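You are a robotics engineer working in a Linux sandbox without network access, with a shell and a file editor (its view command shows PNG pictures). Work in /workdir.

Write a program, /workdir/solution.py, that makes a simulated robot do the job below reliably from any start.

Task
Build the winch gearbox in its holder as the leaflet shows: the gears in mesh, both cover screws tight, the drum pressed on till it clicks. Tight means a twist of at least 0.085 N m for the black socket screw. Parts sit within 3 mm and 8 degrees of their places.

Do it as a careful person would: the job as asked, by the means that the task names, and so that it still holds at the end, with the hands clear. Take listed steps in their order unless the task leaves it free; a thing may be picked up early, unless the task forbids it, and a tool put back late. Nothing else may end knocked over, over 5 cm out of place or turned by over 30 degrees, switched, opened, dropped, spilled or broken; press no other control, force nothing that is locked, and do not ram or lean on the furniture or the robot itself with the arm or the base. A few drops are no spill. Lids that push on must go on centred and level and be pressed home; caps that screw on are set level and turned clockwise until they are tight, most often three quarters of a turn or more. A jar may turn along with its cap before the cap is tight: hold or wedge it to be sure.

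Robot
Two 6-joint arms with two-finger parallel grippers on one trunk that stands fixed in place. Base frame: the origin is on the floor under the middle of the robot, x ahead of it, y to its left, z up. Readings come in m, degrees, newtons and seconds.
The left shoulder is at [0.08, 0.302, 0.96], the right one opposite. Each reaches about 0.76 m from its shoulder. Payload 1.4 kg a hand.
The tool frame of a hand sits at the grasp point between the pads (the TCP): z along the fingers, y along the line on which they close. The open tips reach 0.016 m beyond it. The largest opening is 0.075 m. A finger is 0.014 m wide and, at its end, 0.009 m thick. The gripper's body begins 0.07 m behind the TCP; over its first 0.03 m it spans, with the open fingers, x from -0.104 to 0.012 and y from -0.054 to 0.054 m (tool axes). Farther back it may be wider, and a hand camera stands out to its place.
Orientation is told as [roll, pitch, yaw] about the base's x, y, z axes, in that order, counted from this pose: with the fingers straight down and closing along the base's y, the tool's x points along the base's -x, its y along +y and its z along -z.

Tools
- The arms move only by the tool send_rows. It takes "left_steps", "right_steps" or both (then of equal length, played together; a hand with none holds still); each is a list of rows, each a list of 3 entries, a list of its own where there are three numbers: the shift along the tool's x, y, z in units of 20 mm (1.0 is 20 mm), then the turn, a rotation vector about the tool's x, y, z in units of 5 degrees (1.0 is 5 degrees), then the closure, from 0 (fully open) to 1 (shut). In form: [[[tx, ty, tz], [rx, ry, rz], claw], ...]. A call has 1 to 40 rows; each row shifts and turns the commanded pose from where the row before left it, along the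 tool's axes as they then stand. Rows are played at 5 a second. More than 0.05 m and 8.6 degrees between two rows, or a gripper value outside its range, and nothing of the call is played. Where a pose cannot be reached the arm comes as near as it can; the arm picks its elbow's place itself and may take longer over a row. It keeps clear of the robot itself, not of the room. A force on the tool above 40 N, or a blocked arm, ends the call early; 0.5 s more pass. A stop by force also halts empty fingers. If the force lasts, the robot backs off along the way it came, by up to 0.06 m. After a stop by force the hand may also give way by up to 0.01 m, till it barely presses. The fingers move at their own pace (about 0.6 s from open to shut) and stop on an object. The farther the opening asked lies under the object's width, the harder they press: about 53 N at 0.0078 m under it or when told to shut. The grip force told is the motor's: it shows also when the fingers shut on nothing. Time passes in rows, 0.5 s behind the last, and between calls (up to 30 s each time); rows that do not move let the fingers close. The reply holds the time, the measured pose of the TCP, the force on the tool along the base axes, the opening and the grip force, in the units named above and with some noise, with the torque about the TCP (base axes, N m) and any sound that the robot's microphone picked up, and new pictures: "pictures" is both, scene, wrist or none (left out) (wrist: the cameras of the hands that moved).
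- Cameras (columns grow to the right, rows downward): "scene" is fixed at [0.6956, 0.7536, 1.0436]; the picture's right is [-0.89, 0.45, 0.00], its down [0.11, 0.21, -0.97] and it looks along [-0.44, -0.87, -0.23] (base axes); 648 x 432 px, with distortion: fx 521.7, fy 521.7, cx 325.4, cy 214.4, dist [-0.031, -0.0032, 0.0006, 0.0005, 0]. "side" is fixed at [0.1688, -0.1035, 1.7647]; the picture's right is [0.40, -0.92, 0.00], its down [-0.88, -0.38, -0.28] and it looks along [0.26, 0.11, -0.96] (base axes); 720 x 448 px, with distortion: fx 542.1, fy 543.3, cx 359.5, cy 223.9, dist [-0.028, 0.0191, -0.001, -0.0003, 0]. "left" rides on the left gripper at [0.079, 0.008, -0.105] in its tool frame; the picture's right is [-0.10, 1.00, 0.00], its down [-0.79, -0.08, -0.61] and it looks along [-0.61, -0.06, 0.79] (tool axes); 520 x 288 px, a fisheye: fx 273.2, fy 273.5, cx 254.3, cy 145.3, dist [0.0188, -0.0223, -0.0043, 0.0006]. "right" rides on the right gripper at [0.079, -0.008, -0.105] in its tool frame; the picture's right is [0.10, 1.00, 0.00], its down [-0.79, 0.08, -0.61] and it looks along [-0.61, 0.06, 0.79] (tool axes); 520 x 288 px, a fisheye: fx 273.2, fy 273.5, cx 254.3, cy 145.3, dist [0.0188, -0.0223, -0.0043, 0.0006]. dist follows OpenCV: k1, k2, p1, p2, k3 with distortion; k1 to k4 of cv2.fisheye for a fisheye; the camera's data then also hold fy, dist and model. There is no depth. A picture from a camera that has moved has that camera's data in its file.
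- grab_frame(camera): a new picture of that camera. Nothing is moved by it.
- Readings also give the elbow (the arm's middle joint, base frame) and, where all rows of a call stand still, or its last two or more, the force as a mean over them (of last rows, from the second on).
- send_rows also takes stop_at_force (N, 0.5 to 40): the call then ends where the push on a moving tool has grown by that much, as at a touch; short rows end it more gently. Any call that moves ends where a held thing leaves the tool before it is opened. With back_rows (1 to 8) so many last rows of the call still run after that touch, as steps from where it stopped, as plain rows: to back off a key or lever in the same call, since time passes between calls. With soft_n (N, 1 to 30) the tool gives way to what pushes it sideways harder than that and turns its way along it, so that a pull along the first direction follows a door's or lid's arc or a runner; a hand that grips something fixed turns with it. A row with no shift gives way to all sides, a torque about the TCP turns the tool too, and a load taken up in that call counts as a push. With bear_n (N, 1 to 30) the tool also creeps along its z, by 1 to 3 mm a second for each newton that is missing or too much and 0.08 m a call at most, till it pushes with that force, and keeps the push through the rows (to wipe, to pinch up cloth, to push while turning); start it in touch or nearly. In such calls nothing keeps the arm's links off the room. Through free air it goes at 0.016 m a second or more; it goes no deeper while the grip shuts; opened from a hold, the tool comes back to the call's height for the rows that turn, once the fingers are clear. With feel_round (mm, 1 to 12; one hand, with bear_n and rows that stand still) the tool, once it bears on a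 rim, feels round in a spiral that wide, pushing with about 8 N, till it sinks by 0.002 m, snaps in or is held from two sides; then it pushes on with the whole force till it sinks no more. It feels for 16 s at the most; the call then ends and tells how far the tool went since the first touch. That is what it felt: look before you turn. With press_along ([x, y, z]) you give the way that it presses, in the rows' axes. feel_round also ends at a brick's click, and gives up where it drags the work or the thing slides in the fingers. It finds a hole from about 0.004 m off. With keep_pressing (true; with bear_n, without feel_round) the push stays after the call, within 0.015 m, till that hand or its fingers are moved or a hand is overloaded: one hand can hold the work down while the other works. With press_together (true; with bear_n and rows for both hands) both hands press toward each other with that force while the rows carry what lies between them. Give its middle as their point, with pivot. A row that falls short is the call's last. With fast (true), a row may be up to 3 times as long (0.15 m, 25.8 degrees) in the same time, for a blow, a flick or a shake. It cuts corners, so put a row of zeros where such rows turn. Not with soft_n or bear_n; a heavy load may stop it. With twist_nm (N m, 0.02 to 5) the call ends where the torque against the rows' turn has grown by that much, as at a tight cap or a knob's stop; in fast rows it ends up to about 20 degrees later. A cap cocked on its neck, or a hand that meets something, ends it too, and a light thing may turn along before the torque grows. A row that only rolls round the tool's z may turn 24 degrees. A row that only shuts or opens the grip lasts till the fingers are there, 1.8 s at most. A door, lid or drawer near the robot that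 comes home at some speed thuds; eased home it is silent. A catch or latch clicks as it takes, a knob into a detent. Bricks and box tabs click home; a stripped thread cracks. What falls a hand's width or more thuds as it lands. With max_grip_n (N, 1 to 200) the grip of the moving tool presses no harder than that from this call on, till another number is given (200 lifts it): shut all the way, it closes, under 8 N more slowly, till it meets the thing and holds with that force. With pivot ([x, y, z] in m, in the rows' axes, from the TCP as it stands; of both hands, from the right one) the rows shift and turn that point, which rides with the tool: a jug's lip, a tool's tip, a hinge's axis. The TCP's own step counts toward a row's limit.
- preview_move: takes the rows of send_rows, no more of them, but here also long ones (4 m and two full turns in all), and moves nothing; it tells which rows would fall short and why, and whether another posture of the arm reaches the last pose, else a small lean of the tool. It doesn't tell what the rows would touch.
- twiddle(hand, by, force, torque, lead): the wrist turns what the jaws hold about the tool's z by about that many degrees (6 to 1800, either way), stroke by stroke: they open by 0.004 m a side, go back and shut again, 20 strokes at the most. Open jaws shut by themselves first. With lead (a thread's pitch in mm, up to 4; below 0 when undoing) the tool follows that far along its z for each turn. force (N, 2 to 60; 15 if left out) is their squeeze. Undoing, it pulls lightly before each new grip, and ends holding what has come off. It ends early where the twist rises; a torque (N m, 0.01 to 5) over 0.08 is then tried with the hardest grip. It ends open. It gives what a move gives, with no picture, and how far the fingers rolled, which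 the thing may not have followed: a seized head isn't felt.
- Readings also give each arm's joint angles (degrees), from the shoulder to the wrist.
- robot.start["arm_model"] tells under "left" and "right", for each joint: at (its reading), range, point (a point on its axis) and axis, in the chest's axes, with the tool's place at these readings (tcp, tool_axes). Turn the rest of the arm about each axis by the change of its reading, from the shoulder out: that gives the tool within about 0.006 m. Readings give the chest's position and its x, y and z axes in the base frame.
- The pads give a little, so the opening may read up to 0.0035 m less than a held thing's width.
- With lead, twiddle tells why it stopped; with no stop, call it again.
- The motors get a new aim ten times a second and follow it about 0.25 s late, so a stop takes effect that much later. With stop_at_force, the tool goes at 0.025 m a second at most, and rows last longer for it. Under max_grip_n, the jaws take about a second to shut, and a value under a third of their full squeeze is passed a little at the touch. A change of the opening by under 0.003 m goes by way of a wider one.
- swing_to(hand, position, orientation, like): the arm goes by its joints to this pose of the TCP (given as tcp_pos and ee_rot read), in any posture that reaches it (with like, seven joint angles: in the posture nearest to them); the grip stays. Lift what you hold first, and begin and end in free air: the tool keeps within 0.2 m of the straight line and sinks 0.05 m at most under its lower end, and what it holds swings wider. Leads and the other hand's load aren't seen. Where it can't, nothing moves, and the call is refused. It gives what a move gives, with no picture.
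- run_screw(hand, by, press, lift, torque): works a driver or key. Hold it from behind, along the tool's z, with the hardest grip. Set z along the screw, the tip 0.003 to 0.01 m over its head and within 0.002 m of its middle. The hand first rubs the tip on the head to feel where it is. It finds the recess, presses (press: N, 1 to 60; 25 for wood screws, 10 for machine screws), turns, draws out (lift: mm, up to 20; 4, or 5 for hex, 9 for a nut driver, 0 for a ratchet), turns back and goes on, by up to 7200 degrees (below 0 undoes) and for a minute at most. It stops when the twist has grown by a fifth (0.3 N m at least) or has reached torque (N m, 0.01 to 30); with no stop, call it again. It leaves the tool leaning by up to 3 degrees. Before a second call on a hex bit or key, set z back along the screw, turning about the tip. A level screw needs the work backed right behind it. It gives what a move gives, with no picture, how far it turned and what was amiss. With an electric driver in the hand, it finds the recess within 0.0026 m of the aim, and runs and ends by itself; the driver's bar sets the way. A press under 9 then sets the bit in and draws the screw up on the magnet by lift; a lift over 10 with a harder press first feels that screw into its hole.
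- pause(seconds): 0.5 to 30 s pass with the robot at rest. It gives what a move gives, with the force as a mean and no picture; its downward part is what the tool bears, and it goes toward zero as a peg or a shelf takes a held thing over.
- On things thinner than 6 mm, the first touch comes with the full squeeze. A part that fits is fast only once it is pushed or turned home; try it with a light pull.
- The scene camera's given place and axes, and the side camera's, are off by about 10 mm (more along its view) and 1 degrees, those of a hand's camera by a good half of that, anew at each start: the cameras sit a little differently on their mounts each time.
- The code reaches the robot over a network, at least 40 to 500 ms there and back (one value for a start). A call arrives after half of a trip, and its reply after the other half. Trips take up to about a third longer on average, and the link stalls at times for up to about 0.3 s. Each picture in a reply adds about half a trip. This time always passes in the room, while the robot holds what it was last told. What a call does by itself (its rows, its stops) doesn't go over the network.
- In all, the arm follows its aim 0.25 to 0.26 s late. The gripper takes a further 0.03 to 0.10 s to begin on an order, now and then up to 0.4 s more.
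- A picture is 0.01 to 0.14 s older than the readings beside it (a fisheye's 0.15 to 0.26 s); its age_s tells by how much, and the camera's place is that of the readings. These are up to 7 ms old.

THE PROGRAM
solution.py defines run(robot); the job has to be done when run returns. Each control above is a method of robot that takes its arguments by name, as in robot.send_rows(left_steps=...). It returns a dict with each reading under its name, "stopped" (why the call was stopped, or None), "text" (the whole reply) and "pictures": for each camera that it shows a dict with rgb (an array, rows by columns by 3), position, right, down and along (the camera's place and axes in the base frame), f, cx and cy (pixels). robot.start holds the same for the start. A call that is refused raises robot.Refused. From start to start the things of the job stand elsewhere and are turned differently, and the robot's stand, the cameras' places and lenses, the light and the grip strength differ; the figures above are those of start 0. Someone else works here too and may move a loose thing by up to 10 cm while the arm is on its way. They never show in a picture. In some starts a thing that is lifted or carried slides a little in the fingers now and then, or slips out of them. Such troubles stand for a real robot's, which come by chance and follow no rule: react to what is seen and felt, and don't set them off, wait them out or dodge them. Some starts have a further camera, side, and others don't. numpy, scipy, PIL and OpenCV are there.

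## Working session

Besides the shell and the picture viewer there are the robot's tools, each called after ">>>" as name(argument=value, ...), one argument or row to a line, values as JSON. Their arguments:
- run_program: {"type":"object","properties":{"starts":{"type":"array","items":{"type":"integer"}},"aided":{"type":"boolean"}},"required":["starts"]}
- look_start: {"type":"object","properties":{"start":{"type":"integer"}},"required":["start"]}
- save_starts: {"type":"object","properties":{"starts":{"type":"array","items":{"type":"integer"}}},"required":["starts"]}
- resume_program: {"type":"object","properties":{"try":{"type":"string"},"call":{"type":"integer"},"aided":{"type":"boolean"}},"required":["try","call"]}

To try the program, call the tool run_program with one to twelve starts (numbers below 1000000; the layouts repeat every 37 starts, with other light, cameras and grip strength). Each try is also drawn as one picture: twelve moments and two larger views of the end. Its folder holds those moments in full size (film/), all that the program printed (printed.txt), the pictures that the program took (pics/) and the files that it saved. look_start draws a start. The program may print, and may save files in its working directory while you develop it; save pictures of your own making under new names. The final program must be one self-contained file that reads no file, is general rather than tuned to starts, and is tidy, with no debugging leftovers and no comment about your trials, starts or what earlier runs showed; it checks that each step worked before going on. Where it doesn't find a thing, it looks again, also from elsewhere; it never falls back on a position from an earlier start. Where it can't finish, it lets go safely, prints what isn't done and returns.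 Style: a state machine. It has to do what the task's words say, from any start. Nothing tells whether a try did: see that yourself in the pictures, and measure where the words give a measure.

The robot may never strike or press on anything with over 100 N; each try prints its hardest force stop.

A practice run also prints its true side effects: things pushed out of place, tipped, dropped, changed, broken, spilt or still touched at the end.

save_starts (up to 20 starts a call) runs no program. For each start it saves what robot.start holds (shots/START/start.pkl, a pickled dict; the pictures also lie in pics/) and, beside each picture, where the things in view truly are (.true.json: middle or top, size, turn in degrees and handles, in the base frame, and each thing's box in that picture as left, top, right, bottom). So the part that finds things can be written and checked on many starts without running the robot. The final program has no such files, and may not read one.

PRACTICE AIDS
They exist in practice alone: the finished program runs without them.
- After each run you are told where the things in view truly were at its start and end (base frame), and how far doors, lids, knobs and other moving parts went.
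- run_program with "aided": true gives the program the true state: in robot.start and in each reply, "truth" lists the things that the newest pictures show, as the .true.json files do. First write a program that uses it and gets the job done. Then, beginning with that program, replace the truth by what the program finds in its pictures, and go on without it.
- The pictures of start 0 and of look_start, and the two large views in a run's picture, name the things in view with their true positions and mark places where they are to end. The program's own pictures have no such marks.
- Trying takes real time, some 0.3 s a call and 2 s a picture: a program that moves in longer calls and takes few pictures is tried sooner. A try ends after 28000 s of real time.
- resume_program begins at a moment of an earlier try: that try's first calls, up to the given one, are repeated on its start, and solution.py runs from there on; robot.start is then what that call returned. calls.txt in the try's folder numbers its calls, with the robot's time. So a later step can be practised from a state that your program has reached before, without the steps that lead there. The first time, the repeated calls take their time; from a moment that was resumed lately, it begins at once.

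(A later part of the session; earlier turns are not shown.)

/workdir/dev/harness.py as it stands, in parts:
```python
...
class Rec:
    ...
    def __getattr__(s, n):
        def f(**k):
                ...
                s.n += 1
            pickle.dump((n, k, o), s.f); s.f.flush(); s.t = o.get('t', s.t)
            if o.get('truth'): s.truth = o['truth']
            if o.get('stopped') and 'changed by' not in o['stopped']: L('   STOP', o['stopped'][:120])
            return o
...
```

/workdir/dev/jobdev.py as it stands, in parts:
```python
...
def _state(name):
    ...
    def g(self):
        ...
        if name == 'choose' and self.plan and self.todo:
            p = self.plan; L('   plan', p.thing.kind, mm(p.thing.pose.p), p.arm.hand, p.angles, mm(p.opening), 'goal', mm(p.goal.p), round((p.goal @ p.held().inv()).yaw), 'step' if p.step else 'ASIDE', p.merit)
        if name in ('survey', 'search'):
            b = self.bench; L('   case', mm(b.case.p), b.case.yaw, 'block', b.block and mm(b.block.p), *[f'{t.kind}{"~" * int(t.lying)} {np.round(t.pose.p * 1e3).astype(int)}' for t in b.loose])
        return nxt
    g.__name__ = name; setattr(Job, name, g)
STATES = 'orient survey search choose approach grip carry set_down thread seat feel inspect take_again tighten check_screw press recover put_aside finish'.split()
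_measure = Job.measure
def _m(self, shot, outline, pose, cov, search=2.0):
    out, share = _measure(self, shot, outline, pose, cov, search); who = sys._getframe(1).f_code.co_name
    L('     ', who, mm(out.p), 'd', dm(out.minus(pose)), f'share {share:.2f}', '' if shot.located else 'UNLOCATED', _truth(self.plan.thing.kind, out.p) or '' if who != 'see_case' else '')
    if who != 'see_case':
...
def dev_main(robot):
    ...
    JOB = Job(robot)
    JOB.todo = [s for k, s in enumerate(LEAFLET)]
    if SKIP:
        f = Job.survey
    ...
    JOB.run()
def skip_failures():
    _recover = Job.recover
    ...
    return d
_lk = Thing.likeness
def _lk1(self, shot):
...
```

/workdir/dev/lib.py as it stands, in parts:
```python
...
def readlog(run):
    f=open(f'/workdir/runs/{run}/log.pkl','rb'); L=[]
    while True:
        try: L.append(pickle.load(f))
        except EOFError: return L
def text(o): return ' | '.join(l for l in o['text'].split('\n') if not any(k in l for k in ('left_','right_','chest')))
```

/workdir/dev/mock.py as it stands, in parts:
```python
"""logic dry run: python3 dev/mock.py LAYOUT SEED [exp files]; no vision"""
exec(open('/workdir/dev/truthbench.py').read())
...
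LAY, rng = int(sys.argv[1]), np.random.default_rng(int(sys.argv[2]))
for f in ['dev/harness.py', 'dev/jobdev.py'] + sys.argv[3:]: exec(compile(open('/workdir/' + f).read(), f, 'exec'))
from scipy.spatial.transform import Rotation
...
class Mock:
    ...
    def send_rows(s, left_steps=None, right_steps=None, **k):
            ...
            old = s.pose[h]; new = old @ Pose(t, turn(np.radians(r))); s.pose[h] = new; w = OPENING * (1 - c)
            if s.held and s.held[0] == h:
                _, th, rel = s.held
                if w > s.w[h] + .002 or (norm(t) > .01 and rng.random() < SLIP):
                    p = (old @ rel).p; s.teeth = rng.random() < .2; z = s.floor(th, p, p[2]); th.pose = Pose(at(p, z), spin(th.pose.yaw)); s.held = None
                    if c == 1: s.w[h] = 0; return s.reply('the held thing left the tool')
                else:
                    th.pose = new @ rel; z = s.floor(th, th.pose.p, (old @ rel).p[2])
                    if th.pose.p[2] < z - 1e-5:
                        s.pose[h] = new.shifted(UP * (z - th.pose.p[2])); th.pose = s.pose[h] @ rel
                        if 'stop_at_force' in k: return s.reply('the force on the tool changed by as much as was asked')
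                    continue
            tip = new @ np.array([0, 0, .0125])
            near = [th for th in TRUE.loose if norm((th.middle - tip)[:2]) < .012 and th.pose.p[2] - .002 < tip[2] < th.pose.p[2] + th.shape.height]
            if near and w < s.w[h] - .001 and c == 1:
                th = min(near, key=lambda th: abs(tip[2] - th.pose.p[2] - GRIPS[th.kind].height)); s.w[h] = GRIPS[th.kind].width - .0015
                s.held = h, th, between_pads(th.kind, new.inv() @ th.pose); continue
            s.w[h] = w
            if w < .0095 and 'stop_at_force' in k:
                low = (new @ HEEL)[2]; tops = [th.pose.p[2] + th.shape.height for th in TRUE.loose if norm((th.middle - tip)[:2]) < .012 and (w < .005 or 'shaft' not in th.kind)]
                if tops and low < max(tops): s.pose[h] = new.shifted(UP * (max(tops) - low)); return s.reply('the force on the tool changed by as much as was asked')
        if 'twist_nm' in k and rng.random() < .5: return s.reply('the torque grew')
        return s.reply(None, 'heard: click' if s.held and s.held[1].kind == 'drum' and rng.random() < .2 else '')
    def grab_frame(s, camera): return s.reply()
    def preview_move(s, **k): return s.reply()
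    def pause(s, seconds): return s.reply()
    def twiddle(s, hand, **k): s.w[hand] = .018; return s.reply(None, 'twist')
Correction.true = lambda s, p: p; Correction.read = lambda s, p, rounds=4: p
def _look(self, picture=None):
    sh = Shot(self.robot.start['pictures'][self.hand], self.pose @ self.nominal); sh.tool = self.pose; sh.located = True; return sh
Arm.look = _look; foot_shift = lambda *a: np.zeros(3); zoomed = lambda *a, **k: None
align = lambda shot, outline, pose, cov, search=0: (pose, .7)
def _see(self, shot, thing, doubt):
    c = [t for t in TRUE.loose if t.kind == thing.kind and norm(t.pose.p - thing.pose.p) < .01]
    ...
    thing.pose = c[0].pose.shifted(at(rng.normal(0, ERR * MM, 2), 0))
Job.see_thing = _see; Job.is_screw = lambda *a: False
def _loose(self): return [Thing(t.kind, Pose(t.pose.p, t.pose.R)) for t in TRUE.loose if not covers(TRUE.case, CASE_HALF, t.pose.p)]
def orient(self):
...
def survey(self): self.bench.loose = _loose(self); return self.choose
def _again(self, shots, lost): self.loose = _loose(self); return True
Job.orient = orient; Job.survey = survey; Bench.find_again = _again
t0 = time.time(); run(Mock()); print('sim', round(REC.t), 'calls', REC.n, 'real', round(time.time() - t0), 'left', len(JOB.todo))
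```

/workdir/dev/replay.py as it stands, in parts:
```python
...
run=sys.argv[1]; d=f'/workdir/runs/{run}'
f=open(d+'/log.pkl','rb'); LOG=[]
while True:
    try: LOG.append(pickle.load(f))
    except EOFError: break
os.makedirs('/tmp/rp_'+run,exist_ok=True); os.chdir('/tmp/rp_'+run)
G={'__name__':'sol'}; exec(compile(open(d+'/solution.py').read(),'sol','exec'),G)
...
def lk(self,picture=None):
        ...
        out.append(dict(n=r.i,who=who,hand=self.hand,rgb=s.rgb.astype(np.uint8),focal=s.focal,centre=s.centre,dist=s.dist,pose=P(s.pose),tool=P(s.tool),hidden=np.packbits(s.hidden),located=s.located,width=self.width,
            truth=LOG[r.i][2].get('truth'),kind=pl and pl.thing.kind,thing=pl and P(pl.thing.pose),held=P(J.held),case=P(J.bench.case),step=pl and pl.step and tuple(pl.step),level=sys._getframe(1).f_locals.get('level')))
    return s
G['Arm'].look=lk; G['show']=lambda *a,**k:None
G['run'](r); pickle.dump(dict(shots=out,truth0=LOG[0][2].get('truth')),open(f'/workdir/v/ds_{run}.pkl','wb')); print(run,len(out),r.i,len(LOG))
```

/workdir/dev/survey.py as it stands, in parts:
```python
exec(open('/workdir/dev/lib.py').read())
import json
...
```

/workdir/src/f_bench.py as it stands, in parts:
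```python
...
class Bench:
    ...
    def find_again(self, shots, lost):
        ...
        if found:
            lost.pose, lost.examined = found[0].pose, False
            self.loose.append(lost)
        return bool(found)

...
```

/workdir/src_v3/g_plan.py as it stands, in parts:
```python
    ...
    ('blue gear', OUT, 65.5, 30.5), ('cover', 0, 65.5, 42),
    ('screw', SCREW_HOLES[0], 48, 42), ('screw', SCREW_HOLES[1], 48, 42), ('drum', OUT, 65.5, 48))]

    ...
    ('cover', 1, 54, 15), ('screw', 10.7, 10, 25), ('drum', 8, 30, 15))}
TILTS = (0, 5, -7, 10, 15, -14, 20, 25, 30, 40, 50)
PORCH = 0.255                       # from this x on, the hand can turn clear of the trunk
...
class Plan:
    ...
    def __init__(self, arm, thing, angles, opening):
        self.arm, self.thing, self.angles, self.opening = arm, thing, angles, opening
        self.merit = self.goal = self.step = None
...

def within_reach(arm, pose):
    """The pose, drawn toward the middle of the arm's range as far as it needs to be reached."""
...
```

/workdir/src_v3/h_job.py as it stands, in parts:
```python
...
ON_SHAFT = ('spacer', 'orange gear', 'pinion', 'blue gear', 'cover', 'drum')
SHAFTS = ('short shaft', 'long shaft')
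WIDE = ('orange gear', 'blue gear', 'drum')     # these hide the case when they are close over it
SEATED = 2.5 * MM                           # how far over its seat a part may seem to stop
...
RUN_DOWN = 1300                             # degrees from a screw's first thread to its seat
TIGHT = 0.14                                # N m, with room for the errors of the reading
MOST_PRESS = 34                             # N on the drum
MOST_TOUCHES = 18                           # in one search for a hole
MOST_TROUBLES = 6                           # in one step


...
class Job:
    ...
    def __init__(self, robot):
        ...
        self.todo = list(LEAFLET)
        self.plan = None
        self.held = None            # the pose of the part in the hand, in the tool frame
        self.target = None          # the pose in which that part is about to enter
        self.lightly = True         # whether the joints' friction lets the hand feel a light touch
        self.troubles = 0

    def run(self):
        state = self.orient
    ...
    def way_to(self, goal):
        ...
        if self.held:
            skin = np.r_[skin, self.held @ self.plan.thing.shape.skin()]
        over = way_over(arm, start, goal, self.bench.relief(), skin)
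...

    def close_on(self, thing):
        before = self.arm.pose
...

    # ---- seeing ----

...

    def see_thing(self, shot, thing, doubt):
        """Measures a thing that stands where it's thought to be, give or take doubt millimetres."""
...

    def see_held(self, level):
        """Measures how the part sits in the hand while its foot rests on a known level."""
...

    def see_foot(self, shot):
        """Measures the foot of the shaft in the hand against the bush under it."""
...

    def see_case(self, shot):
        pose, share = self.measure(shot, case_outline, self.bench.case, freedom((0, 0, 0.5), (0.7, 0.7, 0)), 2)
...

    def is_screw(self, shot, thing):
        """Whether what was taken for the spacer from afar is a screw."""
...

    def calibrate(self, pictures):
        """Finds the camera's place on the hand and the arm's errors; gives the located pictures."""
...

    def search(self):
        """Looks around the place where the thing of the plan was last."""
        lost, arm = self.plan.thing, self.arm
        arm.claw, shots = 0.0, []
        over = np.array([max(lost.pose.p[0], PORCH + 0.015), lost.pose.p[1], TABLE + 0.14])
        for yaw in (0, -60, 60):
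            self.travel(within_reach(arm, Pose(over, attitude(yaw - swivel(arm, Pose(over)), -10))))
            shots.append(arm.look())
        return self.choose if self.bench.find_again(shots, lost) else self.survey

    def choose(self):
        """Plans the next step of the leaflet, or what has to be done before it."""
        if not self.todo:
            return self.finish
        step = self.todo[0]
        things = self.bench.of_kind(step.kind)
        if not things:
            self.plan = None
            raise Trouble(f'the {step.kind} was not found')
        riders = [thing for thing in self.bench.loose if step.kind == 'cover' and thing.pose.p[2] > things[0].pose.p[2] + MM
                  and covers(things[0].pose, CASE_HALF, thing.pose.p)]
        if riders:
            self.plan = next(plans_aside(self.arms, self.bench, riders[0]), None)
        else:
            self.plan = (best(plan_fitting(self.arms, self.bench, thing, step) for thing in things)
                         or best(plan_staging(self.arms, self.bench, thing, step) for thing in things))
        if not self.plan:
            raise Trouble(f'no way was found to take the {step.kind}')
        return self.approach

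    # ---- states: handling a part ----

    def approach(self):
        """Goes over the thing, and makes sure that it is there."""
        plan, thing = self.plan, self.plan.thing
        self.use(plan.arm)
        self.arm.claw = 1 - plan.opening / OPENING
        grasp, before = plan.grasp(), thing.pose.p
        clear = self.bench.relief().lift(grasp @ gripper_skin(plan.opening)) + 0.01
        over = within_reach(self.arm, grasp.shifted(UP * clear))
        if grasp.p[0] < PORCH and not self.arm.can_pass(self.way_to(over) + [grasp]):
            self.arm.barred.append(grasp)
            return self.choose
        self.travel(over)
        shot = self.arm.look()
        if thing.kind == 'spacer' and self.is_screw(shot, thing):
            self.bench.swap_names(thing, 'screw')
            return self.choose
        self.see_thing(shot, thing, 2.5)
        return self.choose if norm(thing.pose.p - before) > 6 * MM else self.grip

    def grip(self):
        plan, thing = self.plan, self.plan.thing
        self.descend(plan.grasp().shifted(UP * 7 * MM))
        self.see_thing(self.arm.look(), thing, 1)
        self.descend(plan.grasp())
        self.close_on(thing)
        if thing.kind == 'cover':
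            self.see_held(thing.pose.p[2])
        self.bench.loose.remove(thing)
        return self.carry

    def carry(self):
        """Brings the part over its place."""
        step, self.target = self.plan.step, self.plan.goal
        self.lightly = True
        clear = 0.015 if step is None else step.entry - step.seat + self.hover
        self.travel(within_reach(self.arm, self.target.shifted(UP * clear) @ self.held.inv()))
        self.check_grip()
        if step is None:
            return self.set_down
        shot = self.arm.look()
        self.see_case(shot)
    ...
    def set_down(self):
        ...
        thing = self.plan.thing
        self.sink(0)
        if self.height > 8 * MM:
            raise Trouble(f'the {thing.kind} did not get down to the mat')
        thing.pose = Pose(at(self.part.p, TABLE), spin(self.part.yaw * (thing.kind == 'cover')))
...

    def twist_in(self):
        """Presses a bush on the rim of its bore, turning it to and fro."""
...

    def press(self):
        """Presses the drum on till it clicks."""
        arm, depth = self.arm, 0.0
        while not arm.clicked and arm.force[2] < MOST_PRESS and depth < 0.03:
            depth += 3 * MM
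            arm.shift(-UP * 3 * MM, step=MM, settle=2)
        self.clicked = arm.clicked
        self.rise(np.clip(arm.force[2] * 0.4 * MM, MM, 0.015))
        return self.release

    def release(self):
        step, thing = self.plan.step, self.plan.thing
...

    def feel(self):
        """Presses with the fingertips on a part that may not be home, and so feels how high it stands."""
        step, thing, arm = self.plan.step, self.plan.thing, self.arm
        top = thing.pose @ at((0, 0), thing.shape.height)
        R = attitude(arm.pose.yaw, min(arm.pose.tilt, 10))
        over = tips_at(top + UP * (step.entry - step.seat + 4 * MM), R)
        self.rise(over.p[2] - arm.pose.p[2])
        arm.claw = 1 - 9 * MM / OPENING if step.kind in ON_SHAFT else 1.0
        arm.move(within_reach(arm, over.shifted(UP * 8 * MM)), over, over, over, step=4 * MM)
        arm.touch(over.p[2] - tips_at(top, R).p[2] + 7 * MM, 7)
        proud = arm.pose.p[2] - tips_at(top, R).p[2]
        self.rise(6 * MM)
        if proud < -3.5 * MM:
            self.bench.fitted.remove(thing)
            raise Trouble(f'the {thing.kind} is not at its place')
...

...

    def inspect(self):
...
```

```bash
cd /workdir && python3 - <<'E'
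def sub(f, a, b, n=1):
    s=open(f).read(); assert s.count(a)>=1, (f,a); assert n!=1 or s.count(a)==1, (f,a,s.count(a)); open(f,'w').write(s.replace(a,b))
f='src/g_plan.py'
sub(f,"('drum', OUT, 65.5, 48)","('drum', OUT, 65.5, 52)")
s=open(f).read()
a=s.index("TILTS = (0, 5"); b=s.index("def within_reach(")
s=s[:a]+'''# The same for parts on their side or head, with the fingertips a little under that point of the axis.
LYING_GRIPS = {kind: Grip(height * MM, width * MM, lean) for kind, height, width, lean in (
    ('bush', 6.7, 17, 0), ('short shaft', 35, 6, 50), ('long shaft', 50, 6, 50), ('spacer', 1.5, 11, 0),
    ('pinion', 1.5, 18, 0), ('screw', 11.5, 10, 35), ('drum', 17, 30, 0))}
TILTS = (0, 5, -7, 10, 15, -14, 20, 25, 30, 40, 47, 50)
PORCH = 0.255                       # from this x on, the hand can turn clear of the trunk
TRUNK_SHADE = 0.165                 # short of this x, the trunk is in a hand camera's view
LET_GO = 7 * MM                     # how much wider than a part the fingers open to leave it


def lying(thing):
    return thing.lean > 45 and thing.kind in LYING_GRIPS


def grip_of(thing):
    return (LYING_GRIPS if lying(thing) else GRIPS)[thing.kind]


def grasp_of(thing, yaw, tilt, roll=0.0):
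    """The tool's pose for gripping a thing, with the heading counted from the thing's own."""
    grip, slope = grip_of(thing), np.sin(np.radians(abs(roll)))
    point = thing.pose @ at((0, 0), grip.height)
    if lying(thing):
        point[2] = max(point[2] - 4.5 * MM, thing.underside + 0.3 * MM)
    else:
        point[2] = max(point[2], TABLE + 1.2 * MM + (grip.width / 2 + 14 * MM) * slope)
    return tips_at(point, attitude(thing.pose.yaw + yaw, tilt, roll))


def between_pads(thing, tool):
    """The pose in the tool frame that a part takes once the pads have squeezed it."""
    held, height = tool.inv() @ thing.pose, grip_of(thing).height
    R = held.R
    for k in (2, 1) if thing.kind == 'cover' else (2,):
        R = turn(cross(R[:, k], unit(R[:, k] * [1, 0, 1]))) @ R
    return Pose((held @ at((0, 0), height)) * [1, 0, 1] - R[:, 2] * height, R)


def swivel(arm, pose):
    """The tool's heading, counted from the direction in which the arm reaches out."""
    out = pose.p - arm_base(arm.hand)
    return wrap(pose.yaw - np.degrees(np.arctan2(out[1], out[0])))


def clear_view(arm, relief, pose, points):
    """The share of the points to which the camera has a clear line with the tool at this pose."""
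    eye = pose @ arm.mount.p
    return relief.seen(eye, points) * (eye[0] > TRUNK_SHADE)


def rate(arm, relief, pose, widths, rise, sight):
    """How good a pose is by reach, room and the view of the points sight; -inf if impossible."""
    if abs(swivel(arm, pose)) > 125 or posture(arm.hand, pose)[2] < -0.025:
        return -np.inf
    if any(norm(pose.p - other.p) < 0.015 and angle_between(pose.R, other.R) < 20 for other in arm.barred):
        return -np.inf
    spare = arm.spare(pose, rise)
    room = relief.room(pose, *widths) if spare > 3 * MM else 0
    if not room:
        return -np.inf
    view = clear_view(arm, relief, pose.shifted(UP * rise / 2), sight)
    across = max(0, -SIDE[arm.hand] * pose.p[1])
    return (min(spare / 0.03, 1) + min(np.log(room), 1.8) + 2 * view - (swivel(arm, pose) / 110) ** 2 / 2
            - 5 * across)


class Plan:
    """Which arm takes a thing and how, and the pose in which the thing is to be left."""

    def __init__(self, arm, thing, angles, opening):
        self.arm, self.thing, self.angles, self.opening = arm, thing, angles, opening
        self.width = grip_of(thing).width
        self.merit = self.goal = self.step = None
        self.blind = False          # whether the hand won't see the thing well as it takes it

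    def grasp(self):
        return grasp_of(self.thing, *self.angles)

    def held(self):
        return self.grasp().inv() @ self.thing.pose


def best(plans):
    return max((plan for plan in plans if plan and plan.merit > -np.inf), key=lambda plan: plan.merit, default=None)


def rim_of(thing):
    """Points around a thing where it is gripped."""
    grip = grip_of(thing)
    return ring(grip.width / 2, 0, 8)[0] + thing.pose @ at((0, 0), max(grip.height, 3 * MM))


def plan_grasp(arm, thing, relief, tilt, roll=0, askew=False):
    """The best way for this arm to take the thing with this lean of the fingers, or None."""
    width, sight = grip_of(thing).width, rim_of(thing)
    if thing.kind == 'cover':
        ways = [(side + skew, abs(skew)) for side in (-90, 90) for skew in (range(-25, 26, 5) if askew else (0,))]
    elif 8 < thing.lean < 172:
        ways = [(0, 0), (180, 0)]
    else:
        ways = [(yaw, 0) for yaw in range(-180, 180, 6 if askew else 12)]
    for spread in (14 * MM, 8 * MM, 4 * MM)[:2 if thing.upright else 3]:
        plans = []
        for yaw, skew in ways:
            across = (width + 14 * MM * np.sin(np.radians(skew))) / np.cos(np.radians(skew))
            plan = Plan(arm, thing, (yaw, tilt, roll), min(across + spread, OPENING))
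            grasp = plan.grasp()
            slant = np.degrees(np.arccos(np.clip(-grasp.R[:, 2] @ thing.pose.R[:, 2], -1, 1)))
            plan.merit = (rate(arm, relief, grasp, (width, plan.opening), 0.02, sight)
                          - 0.04 * (slant + skew + 2 * abs(roll)) + 50 * spread)
            plans.append(plan)
        plan = best(plans)
        if plan:
            plan.blind = not thing.upright or clear_view(arm, relief, plan.grasp().shifted(UP * 0.01), sight) < 0.7
            return plan
    return None


def plan_goal(plan, held, goals, rise, relief):
    """The merit and the pose of the best of these goals for a part that is held so."""
    arm, widths = plan.arm, (plan.width, plan.width + LET_GO)
    sight = ring(5 * MM, min(rise, 0.01), 8)[0] + goals[0].p
    goals = [goal for goal in goals if abs(swivel(arm, goal @ held.inv())) < 88] or goals
    return max(((rate(arm, relief, goal @ held.inv(), widths, rise, sight), goal) for goal in goals),
               key=lambda rated: rated[0])


def plan_fitting(arms, bench, thing, step):
    """The best way to take a thing straight to its seat, or None."""
    around = bench.relief([thing])
    within = bench.relief([thing] + bench.at_place(step.place))
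    seats = [bench.case @ Pose([0, step.place, step.seat], spin(yaw))
             for yaw in range(0, 360, 360 if thing.kind == 'cover' else 12)]
    plans = []
    for arm in arms:
        for tilt in (tilt for tilt in TILTS if abs(tilt - thing.lean) < grip_of(thing).lean + 1):
            plan = plan_grasp(arm, thing, around, tilt)
            if plan and abs((seats[0] @ plan.held().inv()).tilt) < grip_of(thing).lean + 1:
                merit, plan.goal = plan_goal(plan, plan.held(), seats, step.entry - step.seat + 0.015, within)
                plan.merit, plan.step = plan.merit + merit, step
                if plan.merit > -np.inf and any(p.arm is arm and p.merit > plan.merit for p in plans):
                    break
                plans.append(plan)
    return best(plans)


def free_spots(bench, thing, relief):
    """Some places on the mat with room for the thing and the fingers, the handiest first."""
    taken = (relief.layers[1][::2, ::2] > 0) | ~bench.mat
    free = cv2.distanceTransform(np.uint8(~taken), cv2.DIST_L2, 5)[::4, ::4] * CELL
    spots = CELLS[::4, ::4] + UP * TABLE
    need = min(thing.shape.radius, CASE_HALF[0]) + 0.012
    out = np.min([norm(spots[..., :2] - arm_base(hand)[:2]) for hand in HANDS], 0)
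    handy = 0.4 if thing.upright else 0.5
    cost = 3 * abs(out - handy) + norm(spots - thing.pose.p) - 6 * np.minimum(free, need + 0.035)
    kept = []
    for spot in spots[free > need][np.argsort(cost[free > need])]:
        if len(kept) < 14 and all(norm(spot - other) > 0.03 for other in kept):
            kept.append(spot)
    return kept


def leaving(plan, held):
    """The pose over the origin in which to let go of a part, so that it rests as upright as it can."""
    width = plan.width + LET_GO

    def rated(R):
        part = Thing(plan.thing.kind, Pose([0, 0, 0], R)).on_level(0)
        drop = max(0, (headroom(width) - (part.pose @ held.inv() @ gripper_skin(width))[:, 2]).max() + 0.2 * MM)
        rest = part.rested().lean
        return rest + abs(part.lean - rest) + 3 * drop / MM, part.pose.shifted(UP * drop)

    turns = [np.eye(3)] + [attitude(0, tilt) @ held.R for tilt in range(-28, 46, 2)]
    return min(map(rated, turns), key=lambda option: option[0])[1]


def places_aside(plan, held, bench, relief):
    """Poses on free places of the mat in which to leave a part that is held so.

    One that stays on its side is turned with its foot away from the arm.
    """
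    left, skin = leaving(plan, held), plan.thing.shape.skin()
    for spot in free_spots(bench, plan.thing, relief):
        goals = [Pose(spot + left.p, spin(yaw) @ left.R) for yaw in range(-180, 180, 15)]
        goals = [goal for goal in goals if relief.lift(goal @ skin) < 0.5 * MM
                 and (goal.R[2, 2] > 0.7 or goal.R[:2, 2] @ (spot - arm_base(plan.arm.hand))[:2] < 0.02)]
        if goals:
            merit, goal = plan_goal(plan, held, goals, 0.02, relief)
            if merit > -np.inf:
                yield goal


def plans_aside(arms, bench, thing):
    """Ways to set a thing down on a free place of the mat."""
    relief = bench.relief([thing])
    plans = (list(filter(None, (plan_grasp(arm, thing, relief, tilt) for arm in arms for tilt in TILTS + (-21,))))
             or list(filter(None, (plan_grasp(arm, thing, relief, tilt, roll, True) for arm in arms
                                   for tilt in (-20, -10, 20, 30, 40, 45, 50) for roll in (-10, -5, 0, 5, 10)))))
    for plan in sorted(plans, key=lambda plan: -plan.merit)[:3]:
        for plan.goal in places_aside(plan, plan.held(), bench, relief):
            yield plan


def plan_staging(arms, bench, thing, step):
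    """A way to set a thing down where it can be taken up for its step; failing that, to shift a fallen one."""
    for plan in itertools.islice(plans_aside(arms, bench, thing), 8):
        there = Thing(thing.kind, plan.goal).rested()
        if plan_fitting(arms, bench.with_moved(thing, there), there, step):
            return plan
    return None if thing.upright else next(plans_aside(arms, bench, thing), None)


def plan_step(arms, bench, step):
    """The next thing to do for a step of the leaflet, or None."""
    things = bench.of_kind(step.kind)
    for rider in bench.loose if step.kind == 'cover' else ():
        if rider.underside > things[0].underside + MM and covers(things[0].pose, CASE_HALF, rider.middle):
            return next(plans_aside(arms, bench, rider), None)
    reversible = [thing for thing in things if thing.kind in REVERSIBLE and not thing.upright]
    for planner in (plan_fitting, plan_staging):
        for choice in (things, reversible):
            plan = best(planner(arms, bench, thing, step) for thing in choice)
            if plan:
                return plan
            for thing in reversible:
                thing.reverse()
    return None


def plan_views(arms, bench, thing):
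    """An arm, and two poses from which it has the thing in clear view from different sides."""
    relief, middle, options = bench.relief([thing]), thing.middle, []
    for arm in arms:
        views, ahead = [], -swivel(arm, Pose(middle))
        for yaw, tilt in itertools.product(range(-100, 101, 20), (0, -15, 20)):
            R = attitude(ahead + yaw, tilt)
            line_of_sight = R @ arm.mount.R @ unit(np.array([0, -0.22, 1]))
            for away in (0.18, 0.21, 0.25):
                point = middle - line_of_sight * away - R @ arm.mount.p
                pose = within_reach(arm, Pose(np.maximum(point, (PORCH, -1, 0)), R))
                x, y, z = (pose @ arm.mount).inv() @ middle
                framed = abs(x) < 0.6 * z and -0.42 * z < y < (0.25 if abs(x) < 0.12 * z else -0.08) * z
                if framed and arm.spare(pose) > 0 and relief.lift(pose @ gripper_skin(OPENING)) < -0.012:
                    views.append((3 * clear_view(arm, relief, pose, rim_of(thing)) - 8 * z - (yaw / 110) ** 2 / 2
                                  - 0.01 * abs(tilt) - 5 * max(0, -SIDE[arm.hand] * pose.p[1]), yaw, pose))
                    break
        options += [(a[0] + b[0] + min(abs(a[1] - b[1]), 80) / 50, arm, [a[2], b[2]])
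                    for a, b in itertools.combinations(views, 2)]
    if not options:
        raise Trouble(f'there is no view of the {thing.kind}')
    return max(options, key=lambda option: option[0])[1:]


'''+s[b:]
open(f,'w').write(s)

f='src/h_job.py'
sub(f,"SHAFTS = ('short shaft', 'long shaft')\n","")
sub(f,"TIGHT = 0.14 ","TIGHT = 0.13 ")
sub(f,"MOST_PRESS = 34 ","MOST_PRESS = 26 ")
sub(f,"MOST_TROUBLES = 6                           # in one step\n","MOST_TROUBLES = 8                           # in one step\nMOST_PLANS = 20                             # in one step\n")
sub(f,"""        self.plan = None
        self.held = None            # the""","""        self.plan = None
        self.thing = None           # the part that is being worked on
        self.held = None            # the""")
sub(f,"""        self.troubles = 0

    def run(self):""","""        self.troubles = self.plans = 0

    def run(self):""")
s=open(f).read()
s=s.replace("self.plan.thing","self.thing")
def cut(s,a,b,new):
    i=s.index(a); j=s.index(b,i); return s[:i]+new+s[j:]
s=cut(s,"    def close_on(self","    # ---- seeing",'''    def close_on(self):
        before = self.arm.pose
        self.arm.set_opening(0, max_grip_n=200)
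        self.check_grip()
        self.held = between_pads(self.thing, before.toward(self.arm.pose, 0.5))

    def check_grip(self):
        if abs(self.arm.width + 1.5 * MM - self.plan.width) > 2.8 * MM:
            raise Trouble(f'the fingers stand {self.arm.width / MM:.0f} mm apart on the {self.thing.kind}')

    def let_go(self):
        self.arm.set_opening(self.plan.width + LET_GO)
        self.held = None

''')
s=cut(s,"    def see_thing(self","    def see_held(",'''    def see_thing(self, shot, doubt):
        """Measures the thing where it's thought to be, give or take doubt millimetres."""
        thing = self.thing
        if thing.kind in SHAFTS and thing.upright:
            pose, share, _ = shaft_fit(shot, thing.pose, doubt)
            there = share > 0.4
        else:
            start = thing if thing.kind == 'cover' else centred(shot, thing)
            turns = 0, 0, 2 * (thing.kind == 'cover' or not thing.upright)
            pose, share = self.measure(shot, thing.shape.outline, start.pose, freedom(turns, (doubt, doubt, 0)))
            there = share > 0.15 and Thing(thing.kind, pose).likeness(shot)[0] > 0.25
        if there:
            thing.pose = pose
        elif not thing.examined:
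            raise Trouble(f'the {thing.kind} is not where it was')

''')
s=cut(s,"    def see_foot(self","    def see_case(","")
s=cut(s,"    def is_screw(self","    def calibrate(",'''    def is_screw(self, shot):
        """Whether what was taken for the spacer from afar is a screw."""
        thing = self.thing
        screws = [screw.on_level(thing.underside) for screw in bearings('screw', thing.middle, LEANS['screw'][:2])]
        shares = [align(shot, guess.shape.outline, centred(shot, guess).pose, freedom(shifts=(1.5, 1.5, 0)), 2)[1]
                  for guess in [thing] + screws]
        return max(shares[1:]) > shares[0] + 0.12

    def views_from(self, poses):
        """Pictures from these poses, with the fingers open."""
        self.arm.claw, shots = 0.0, []
        for pose in poses:
            self.travel(pose)
            shots.append(self.arm.look())
        return shots

''')
s=cut(s,"    def search(self","    # ---- states: handling",'''    def search(self):
        """Looks around the place where the thing was last."""
        arm, last = self.arm, self.thing.pose.p
        over = np.array([max(last[0], PORCH + 0.015), last[1], TABLE + 0.14])
        shots = self.views_from(within_reach(arm, Pose(over, attitude(yaw - swivel(arm, Pose(over)), -10)))
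                                for yaw in (0, -60, 60))
        return self.examine if self.bench.find_again(shots, self.thing) else self.survey

    def examine(self):
        """Looks closely at the thing from two sides, to know how it lies and to take it unseen."""
        thing, self.plan = self.thing, None
        arm, poses = plan_views(self.arms, self.bench, thing)
        self.use(arm)
        shots = self.views_from(poses)
        if not self.bench.find_again(shots, thing):
            raise Trouble(f'the {thing.kind} is not where it was')
        thing.examined = True
        for shot in shots:
            self.see_thing(shot, 1.5)
        return self.choose

    def choose(self):
        """Plans the next step of the leaflet, or what has to be done before it."""
        if not self.todo or self.plans >= MOST_PLANS:
            return self.finish
        step, self.plan, self.thing = self.todo[0], None, None
        self.plans += 1
        if not self.bench.of_kind(step.kind):
            raise Trouble(f'the {step.kind} was not found')
        for self.thing in self.bench.of_kind(step.kind):
            if not self.thing.upright and not self.thing.examined:
                return self.examine
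        self.plan = plan_step(self.arms, self.bench, step)
        self.thing = self.plan and self.plan.thing
        if not self.plan:
            raise Trouble(f'no way was found to take the {step.kind}')
        return self.examine if self.plan.blind and not self.thing.examined else self.approach

''')
s=cut(s,"    def approach(self","    def twist_in(self",'''    def approach(self):
        """Goes over the thing, and makes sure that it is there."""
        plan, thing = self.plan, self.thing
        self.use(plan.arm)
        self.arm.claw = 1 - plan.opening / OPENING
        grasp, before = plan.grasp(), thing.pose.p
        clear = self.bench.relief().lift(grasp @ gripper_skin(plan.opening)) + 0.01
        over = within_reach(self.arm, grasp.shifted(UP * clear))
        if grasp.p[0] < PORCH and not self.arm.can_pass(self.way_to(over) + [grasp]):
            self.arm.barred.append(grasp)
            return self.choose
        self.travel(over)
        shot = self.arm.look()
        if plan.blind:
            return self.grip
        if thing.kind == 'spacer' and self.is_screw(shot):
            self.bench.swap_names(thing, 'screw')
            return self.choose
        self.see_thing(shot, 2.5)
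        return self.choose if norm(thing.pose.p - before) > 6 * MM else self.grip

    def grip(self):
        plan, thing = self.plan, self.thing
        self.descend(plan.grasp().shifted(UP * 7 * MM))
        shot = self.arm.look()
        if not plan.blind:
            self.see_thing(shot, 1)
        self.descend(plan.grasp())
        self.close_on()
        if thing.kind == 'cover':
            self.see_held(thing.pose.p[2])
        self.bench.loose.remove(thing)
        return self.carry

    def carry(self):
        """Brings the part over its place."""
        step, self.target = self.plan.step, self.plan.goal
        self.lightly = True
        clear = 0.015 if step is None else step.entry - step.seat + (0.028 if step.kind in WIDE else 0.015)
        self.travel(within_reach(self.arm, self.target.shifted(UP * clear) @ self.held.inv()))
        self.check_grip()
        if step is None:
            return self.set_down
        self.see_case(self.arm.look())
        self.target = Pose(self.bench.case @ at((0, step.place), 0),
                           self.bench.case.R if step.kind == 'cover' else self.target.R)
        self.arm.move(self.holding(self.target, step.entry + 4 * MM), step=2 * MM, learn=0.7)
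        return self.thread

    def set_down(self):
        """Leaves the part on the mat."""
        thing, level = self.thing, self.plan.goal.p[2] - TABLE
        self.sink(level)
        if self.height > level + 8 * MM:
            raise Trouble(f'the {thing.kind} did not get down to the mat')
        left = Thing(thing.kind, self.part)
        thing.pose, thing.examined = left.rested().pose, False
        self.let_go()
        self.bench.loose.append(thing)
        return self.choose if left.upright else self.examine

    def thread(self):
        """Finds the hole or the shaft with light touches, each beside those that missed."""
        step, middle = self.plan.step, self.target
        hunt, proud = Hunt(self.arm.pose.yaw), 0.0
        self.arm.clicked = False
        for _ in range(MOST_TOUCHES):
            self.target = middle.shifted(hunt.best())
            self.hop(max(self.height + 6 * MM, step.entry + 9 * MM))
            self.sink(step.seat, step.entry)
            touched = self.part
            if step.kind == 'bush' and not self.entered():
                self.twist_in()
            if self.entered():
                return self.press if step.kind == 'drum' else self.seat
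            hunt.missed(touched.p - middle.p)
            before, proud = proud, touched.p[2] - TABLE - step.entry
            if min(before, proud) > SEATED:     # the part has slid in the fingers
                self.held = self.arm.pose.inv() @ self.part.shifted(-UP * min(before, proud))
                proud = 0.0
        raise Trouble(f'the {step.kind} does not go in')

    def entered(self):
        step = self.plan.step
        return self.height < (step.entry - 4.5 * MM if step.kind in ON_SHAFT else step.entry - 7.5 * MM
                              if step.kind in SHAFTS else step.seat + SEATED)

''')
s=cut(s,"    def press(self","    def release(self",'''    def press(self):
        """Presses the drum on till it clicks."""
        arm = self.arm
        for _ in range(10):
            if arm.clicked or arm.force[2] > MOST_PRESS:
                break
            arm.shift(-UP * 2 * MM, step=MM, settle=2)
        return self.release

''')
s=s.replace("""        arm.set_opening(GRIPS[plan.thing.kind].width + LET_GO)
        self.descend(grasp_of(plan.thing, arm.pose.yaw - plan.thing.pose.yaw, arm.pose.tilt))
        self.close_on(plan.thing)
        self.bench.fitted.remove(plan.thing)
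        self.target = plan.thing.pose
        return self.seat
""","""        plan.width = GRIPS[thing.kind].width
        arm.set_opening(plan.width + LET_GO)
        self.descend(grasp_of(thing, arm.pose.yaw - thing.pose.yaw, arm.pose.tilt))
        self.close_on()
        self.bench.fitted.remove(thing)
        self.target = thing.pose
        return self.press if thing.kind == 'drum' else self.seat
""").replace("""        plan, arm = self.plan, self.arm
        self.troubles += 1""","""        plan, thing, arm = self.plan, self.thing, self.arm
        self.troubles += 1""").replace("f'the {plan.thing.kind} does not go down","f'the {thing.kind} does not go down")
s=s.replace("""        return self.tighten if self.plan.step.kind == 'screw' else self.done
""","""        if self.thing.kind == 'drum' and not self.arm.clicked:
            return self.take_again
        return self.tighten if self.thing.kind == 'screw' else self.done
""")
s=cut(s,"        for turned in np.arange(0, 2.2","    def check_screw",'''        stops = 0
        for turned in np.arange(0, 2 * RUN_DOWN, sweep):
            arm.roll(wrap(arm.pose.yaw - middle) - sweep / 2, 20, opening)
            arm.move(head_grasp(screw, middle + sweep / 2), learn=0.4)
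            if turned < RUN_DOWN:
                arm.roll(sweep, 12, 0, max_grip_n=15)
                self.check_grip()
                continue
            arm.set_opening(0, max_grip_n=200)
            self.check_grip()
            stops += 'torque' in (arm.roll(sweep, 2, twist_nm=TIGHT) or '')
            if stops == 2:
                arm.set_opening(opening)
                return self.check_screw
        raise Trouble('the screw does not get tight')

''')
s=s.replace("""        self.todo.pop(0)
        self.troubles = 0
""","""        self.todo.pop(0)
        self.troubles = self.plans = 0
""")
s=cut(s,"    def recover(self","    def finish(self",'''    def recover(self):
        """Sees what there is in the hand and in the case, and where to go on from there."""
        plan, thing, arm = self.plan, self.thing, self.arm
        if not self.bench.case:
            return self.orient
        if thing is None:
            for arm in self.arms:
                arm.barred = []
            return self.survey
        if plan is None:
            return self.search
        if self.held and arm.width > plan.width - 4.5 * MM:
            return self.carry if thing.kind in SHAFTS else self.put_aside
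        carried, self.held = self.held and self.part, None
        arm.set_opening(plan.opening)
        if carried:
            thing.pose = Pose(at(carried.p, TABLE))
            if plan.step and norm((carried.p - plan.goal.p)[:2]) < 6 * MM:
                thing.pose = self.bench.case @ Pose([0, plan.step.place, plan.step.seat])
                self.bench.fitted.append(thing)
        if thing in self.bench.fitted:
            self.plan.arm = arm
            return self.feel
        if not carried:
            arm.barred.append(plan.grasp())
        return self.search

    def put_aside(self):
        """Chooses a place on the mat for the part in the hand, so that it can be gripped anew."""
        plan = self.plan
        self.thing.pose = self.part
        goal = next(places_aside(plan, self.held, self.bench, self.bench.relief()), None)
        if goal:
            plan.goal, plan.step = goal, None
        return self.carry

''')
s=s.replace("            self.plan.arm = arm\n","")
open(f,'w').write(s)
E
grep -n "plan.thing" src/h_job.py
```

```text
273:        self.thing = self.plan and self.plan.thing
```

```bash
cd /workdir && python3 - <<'E'
def sub(f, a, b, n=1):
    s=open(f).read(); assert s.count(a)>=1, (f,a); assert n!=1 or s.count(a)==1, (f,a,s.count(a)); open(f,'w').write(s.replace(a,b))
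def cut(f,a,b,new):
    s=open(f).read(); i=s.index(a); j=s.index(b,i); open(f,'w').write(s[:i]+new+s[j:])
f='src/h_job.py'
cut(f,"    def feel(self","    def take_again(",'''    def feel(self):
        """Presses with the fingertips on a part that may not be home, and so feels how high it stands."""
        step, thing, arm = self.plan.step, self.thing, self.arm
        thing.pose = self.bench.case @ Pose([0, step.place, step.seat])
        home = tips_at(thing.pose @ at((0, 0), thing.shape.height), attitude(arm.pose.yaw, np.clip(arm.pose.tilt, -7, 10)))
        over, slack = step.entry - step.seat + 4 * MM, (7.5 if step.kind == 'screw' else 3.5) * MM
        self.rise(max(home.p[2] + over - arm.pose.p[2], MM))
        arm.set_opening(9 * MM if step.kind in ON_SHAFT else 0)
        self.travel(home.shifted(UP * over))
        arm.touch(over + slack + 3.5 * MM, 7)
        proud = arm.pose.p[2] - home.p[2]
        self.rise(6 * MM)
        if proud < -slack:
            self.bench.fitted.remove(thing)
            raise Trouble(f'the {thing.kind} is not at its place')
        if proud < SEATED:
            return self.fasten
        thing.pose = thing.pose.shifted(UP * proud)
        return self.take_again

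''')
sub(f,"""        if not self.bench.find_again(shots, thing):
            raise Trouble(f'the {thing.kind} is not where it was')
        thing.examined = True
        for shot in shots:
            self.see_thing(shot, 1.5)
        return""","""        thing.examined = self.bench.find_again(shots, thing)
        for shot in shots:
            self.see_thing(shot, 1.5)
        thing.examined = True
        return""")
sub(f,"""            self.bench.swap_names(thing, 'screw')
            return self.choose""","""            self.bench.swap_names(thing, 'screw')
            return self.examine""")
sub(f,"        self.arm.clicked = False\n","")
sub(f,"""        self.bench.loose.remove(thing)
        return self.carry""","""        self.bench.loose.remove(thing)
        self.arm.clicked = False
        return self.carry""")
sub(f,"""        if thing is None:
            for arm""","""        if thing is None or plan is None and self.troubles % 2:
            for arm""")
sub(f,"""        if not carried:
            arm.barred""","""        if thing in self.bench.loose:
            arm.barred""")
sub(f,"""                thing.pose = self.bench.case @ Pose([0, plan.step.place, plan.step.seat])
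                self.bench.fitted.append(thing)
""","""                self.bench.fitted.append(thing)
""")
sub(f,"""            self.sink(0)
            self.let_go()
        self.travel""","""            self.arm.touch(self.height, 8)
            self.let_go()
        self.travel""")
f='src/f_bench.py'
sub(f,"""            lost.pose, lost.examined = found[0].pose, False
            self.loose.append(lost)
        return""","""            lost.pose = found[0].pose
        self.loose.append(lost)
        return""")

f='dev/jobdev.py'
s=open(f).read().replace('self.plan.thing.kind, out','self.thing.kind, out').replace("'orient survey search choose","'orient survey search examine choose")
s=s.replace("        if name in ('survey', 'search'):","        if name in ('search', 'examine'):\n            t = self.thing; L('   found', t.kind, mm(t.middle), round(t.pose.yaw), round(t.lean), _truth(t.kind, t.middle), nxt.__name__)\n        if name == 'survey':")
s=s.replace('int(t.lying)','int(not t.upright)').replace("'step' if p.step else 'ASIDE', p.merit)","'step' if p.step else 'ASIDE', p.merit, 'BLIND' * bool(p.blind), 'tilt', round((p.goal @ p.held().inv()).tilt))")
i=s.index('def skip_failures'); j=s.index('_lk = Thing.likeness')
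s=s[:i]+'''def skip_failures(most=3):
    _recover = Job.recover
    def recover(self):
        nxt = _recover(self)
        if not self.held and self.troubles > most:
            L('## SKIP STEP'); self.arm.set_opening(.05); self.plan = None; self.troubles = self.plans = 0; self.todo.pop(0); _skips[0] += 1
            return self.choose if _skips[0] < 4 else self.finish
        return nxt
    Job.recover = recover
CAP = [1900]
'''+s[j:]
s=s.replace("    JOB.todo = [s for k, s in enumerate(LEAFLET)]\n","")
open(f,'w').write(s)
f='dev/harness.py'
sub(f,"pickle.dump((n, k, o), s.f); s.f.flush();","pickle.dump((n, k, o), s.f); s.f.flush()\n            if s.f.tell() > 33e6: s.f = open(f'log{s.n:05d}.pkl', 'wb')\n           ")
sub('dev/lib.py',"""    f=open(f'/workdir/runs/{run}/log.pkl','rb'); L=[]
    while True:
        try: L.append(pickle.load(f))
        except EOFError: return L
""","""    L=[]
    for name in sorted(glob.glob(f'/workdir/runs/{run}/log*.pkl')):
        f=open(name,'rb')
        while True:
            try: L.append(pickle.load(f))
            except EOFError: break
    return L
""")
sub('dev/replay.py',"""f=open(d+'/log.pkl','rb'); LOG=[]
while True:
    try: LOG.append(pickle.load(f))
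    except EOFError: break
""","""import glob; LOG=[]
for name in sorted(glob.glob(d+'/log*.pkl')):
    f=open(name,'rb')
    while True:
        try: LOG.append(pickle.load(f))
        except EOFError: break
""")
sub('dev/replay.py',"kind=pl and pl.thing.kind,thing=pl and P(pl.thing.pose),","kind=J.thing and J.thing.kind,thing=J.thing and P(J.thing.pose),")
sub('dev/replay.py',"G['Arm'].look=lk;","""fa=G['Bench'].find_again; finds=[]
def fa2(self,shots,lost):
    T=lambda ts:[(t.kind,P(t.pose)) for t in ts if t is not lost]
    finds.append(dict(n=r.i,count=len(shots),kind=lost.kind,was=P(lost.pose),loose=T(self.loose),fitted=T(self.fitted),case=P(self.case),block=P(self.block),rest=P(self.rest),ground=self.ground,mat=self.mat,bare=self.bare))
    return fa(self,shots,lost)
G['Bench'].find_again=fa2
G['Arm'].look=lk;""")
sub('dev/replay.py',"dict(shots=out,","dict(shots=out,finds=finds,")

f='dev/mock.py'
cut(f,"            if s.held and s.held[0] == h:","        if 'twist_nm' in k","""            if s.held and s.held[0] == h:
                _, th, rel = s.held
                slip = norm(t) > .01 and rng.random() < SLIP
                if w > s.w[h] + .002 or slip:
                    p = (old @ rel).p; s.teeth = rng.random() < .2; z = s.floor(th, p, p[2]); s.held = None
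                    if z > TABLE: th.pose = Pose(at(p, z), spin(th.pose.yaw))
                    elif slip:
                        rl = TRUE.relief([th])
                        while True:
                            q = laid(th.kind, p + at(rng.normal(0, .04, 2), 0), rng.uniform(0, 360), rng.choice(LEANS[th.kind])).on_level(TABLE)
                            if q.middle[0] > .2 and rl.under(q.pose @ q.shape.skin(), 3).max() <= TABLE: break
                        th.pose = q.pose; L('#### SLIP', th.kind, mm(q.middle), round(q.pose.yaw), round(q.lean))
                    else: th.pose = th.rested().pose
                    if c == 1: s.w[h] = 0; return s.reply('the held thing left the tool')
                else:
                    th.pose = new @ rel; z = s.floor(th, th.pose.p, (old @ rel).p[2])
                    if th.underside < z - 1e-4:
                        s.pose[h] = new.shifted(UP * (z - th.underside)); th.pose = s.pose[h] @ rel
                        if 'stop_at_force' in k: return s.reply('the force on the tool changed by as much as was asked')
                    continue
            tip = new @ np.array([0, 0, .0125])
            near = [th for th in TRUE.loose if norm((th.middle - tip)[:2]) < (.014 if th.upright else .03) and th.underside - .002 < tip[2] < max(s_[:, 2].max() for s_ in th.solids()) + .004 * (not th.upright)]
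            if near and w < s.w[h] - .001 and c == 1 and s.w[h] > grip_of(near[0]).width:
                th = min(near, key=lambda th: abs(tip[2] - th.pose.p[2] - GRIPS[th.kind].height)); s.w[h] = grip_of(th).width - .0015
                if th.kind in REVERSIBLE and th.pose.R[:, 2] @ JOB.thing.pose.R[:, 2] < 0: th.reverse()
                s.held = h, th, between_pads(th, new); continue
            s.w[h] = w
            if w < .0095 and 'stop_at_force' in k:
                low = (new @ HEEL)[2]; tops = [th.pose.p[2] + th.shape.height for th in TRUE.loose if norm((th.middle - tip)[:2]) < .012 and (w < .005 or 'shaft' not in th.kind)]
                if tops and low < max(tops): s.pose[h] = new.shifted(UP * (max(tops) - low)); return s.reply('the force on the tool changed by as much as was asked')
""")
sub(f,"        return s.reply(None, 'heard: click' if s.held and s.held[1].kind == 'drum' and rng.random() < .2 else '')","        return dict(s.reply(), heard='snap' if s.held and s.held[1].kind == 'drum' and s.held[1].pose.p[2] < .7925 and rng.random() < .5 else None)")
cut(f,"def _see(self","Job.see_thing = _see","""def _see(self, shot, doubt):
    thing = self.thing
    c = [t for t in TRUE.loose if t.kind == thing.kind and norm(t.middle - thing.middle) < .01]
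    if not c: raise Trouble('not where it was')
    thing.pose = thing.pose.shifted(c[0].middle - thing.middle + at(rng.normal(0, ERR * MM, 2), 0))
""")
sub(f,"def _again(self, shots, lost): self.loose = _loose(self); return True","""def _again(self, shots, lost):
    self.loose = [t for t in self.loose if t is not lost]
    c = [t for t in _loose(self) if t.kind == lost.kind and all(norm(t.middle - o.middle) > .005 for o in self.loose)]
    if c: lost.pose = min(c, key=lambda t: norm(t.middle - lost.middle)).pose
    self.loose.append(lost); return bool(c)""")
sub(f,"if not covers(TRUE.case, CASE_HALF, t.pose.p)]","if not covers(TRUE.case, CASE_HALF, t.middle)]")
sub(f," foot_shift = lambda *a: np.zeros(3);","")
E
echo "" > ex/none.py
python3 dev/mock.py 1 0 ex/none.py; grep -E "TROUBLE|Traceback|Error|BLIND|ASIDE" /tmp/mock/log.txt | cut -c1-200; SLIP=.01 python3 dev/mock.py 7 1 ex/none.py;  grep -E "TROUBLE|Traceback|Error|BLIND|ASIDE|SLIP" /tmp/mock/log.txt | cut -c1-200
```

```text
grip: the fingers stand 0 mm apart on the screw
choose: no way was found to take the screw
grip: the fingers stand 0 mm apart on the screw
choose: no way was found to take the screw
grip: the fingers stand 0 mm apart on the screw
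choose: no way was found to take the screw
grip: the fingers stand 0 mm apart on the screw
choose: no way was found to take the screw
not done: the screw
not done: the drum
sim 804 calls 239 real 32 left 2
 190  557.2    plan screw [579.  88. 740.] left (0, 20, 0) 24.00 goal [380. -58. 782.] -48 step 6.61 BLIND tilt 20
 192  569.0    plan screw [579.3  87.7 740. ] left (0, 20, 0) 24.00 goal [380. -58. 782.] -48 step 6.60 BLIND tilt 20
 196  579.8 !! TROUBLE the fingers stand 0 mm apart on the screw
 202  613.4 !! TROUBLE no way was found to take the screw
 202  613.4    plan screw [579.  88. 740.] left (0, 20, 0) 24.00 goal [380. -58. 782.] -48 step 6.61 BLIND tilt 20
 204  630.4    plan screw [579.6  87.7 740. ] left (0, 20, 0) 24.00 goal [380. -58. 782.] -48 step 6.59 BLIND tilt 20
 208  641.2 !! TROUBLE the fingers stand 0 mm apart on the screw
 214  674.8 !! TROUBLE no way was found to take the screw
 214  674.8    plan screw [579.  88. 740.] left (0, 20, 0) 24.00 goal [380. -58. 782.] -48 step 6.61 BLIND tilt 20
 216  691.8    plan screw [579.   88.8 740. ] left (0, 20, 0) 24.00 goal [380. -58. 782.] -48 step 6.62 BLIND tilt 20
 220  702.6 !! TROUBLE the fingers stand 0 mm apart on the screw
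 226  736.2 !! TROUBLE no way was found to take the screw
 226  736.2    plan screw [579.  88. 740.] left (0, 20, 0) 24.00 goal [380. -58. 782.] -48 step 6.61 BLIND tilt 20
 228  753.2    plan screw [579.8  87.3 740. ] left (0, 20, 0) 24.00 goal [380. -58. 782.] -48 step 6.57 BLIND tilt 20
 232  764.0 !! TROUBLE the fingers stand 0 mm apart on the screw
 238  797.6 !! TROUBLE no way was found to take the screw
grip: the fingers stand 0 mm apart on the bush
grip: the fingers stand 0 mm apart on the bush
grip: the fingers stand 0 mm apart on the bush
grip: the fingers stand 0 mm apart on the bush
grip: the fingers stand 0 mm apart on the bush
grip: the fingers stand 0 mm apart on the bush
sim 1032 calls 330 real 20 left 0
  27   73.5 !! TROUBLE the fingers stand 0 mm apart on the bush
  37  109.7 !! TROUBLE the fingers stand 0 mm apart on the bush
  47  147.5 !! TROUBLE the fingers stand 0 mm apart on the bush
  58  192.2 !! TROUBLE the fingers stand 0 mm apart on the bush
  69  236.9 !! TROUBLE the fingers stand 0 mm apart on the bush
  80  284.0 !! TROUBLE the fingers stand 0 mm apart on the bush
  87  316.9    plan bush [538.   31.6 740. ] left (84, -14, 0) 31.00 goal [481. 155. 740.] -81 ASIDE 4.01  tilt -14
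 146  495.4    plan orange gear [188. -42. 740.] right (36, -14, 0) 26.00 goal [298.5 -47.5 761.5] 84 step 4.17 BLIND tilt -14
 149  512.1    plan orange gear [187.4 -42.1 740. ] right (36, -14, 0) 26.00 goal [298.5 -47.5 761.5] 84 step 4.15 BLIND tilt -14
```

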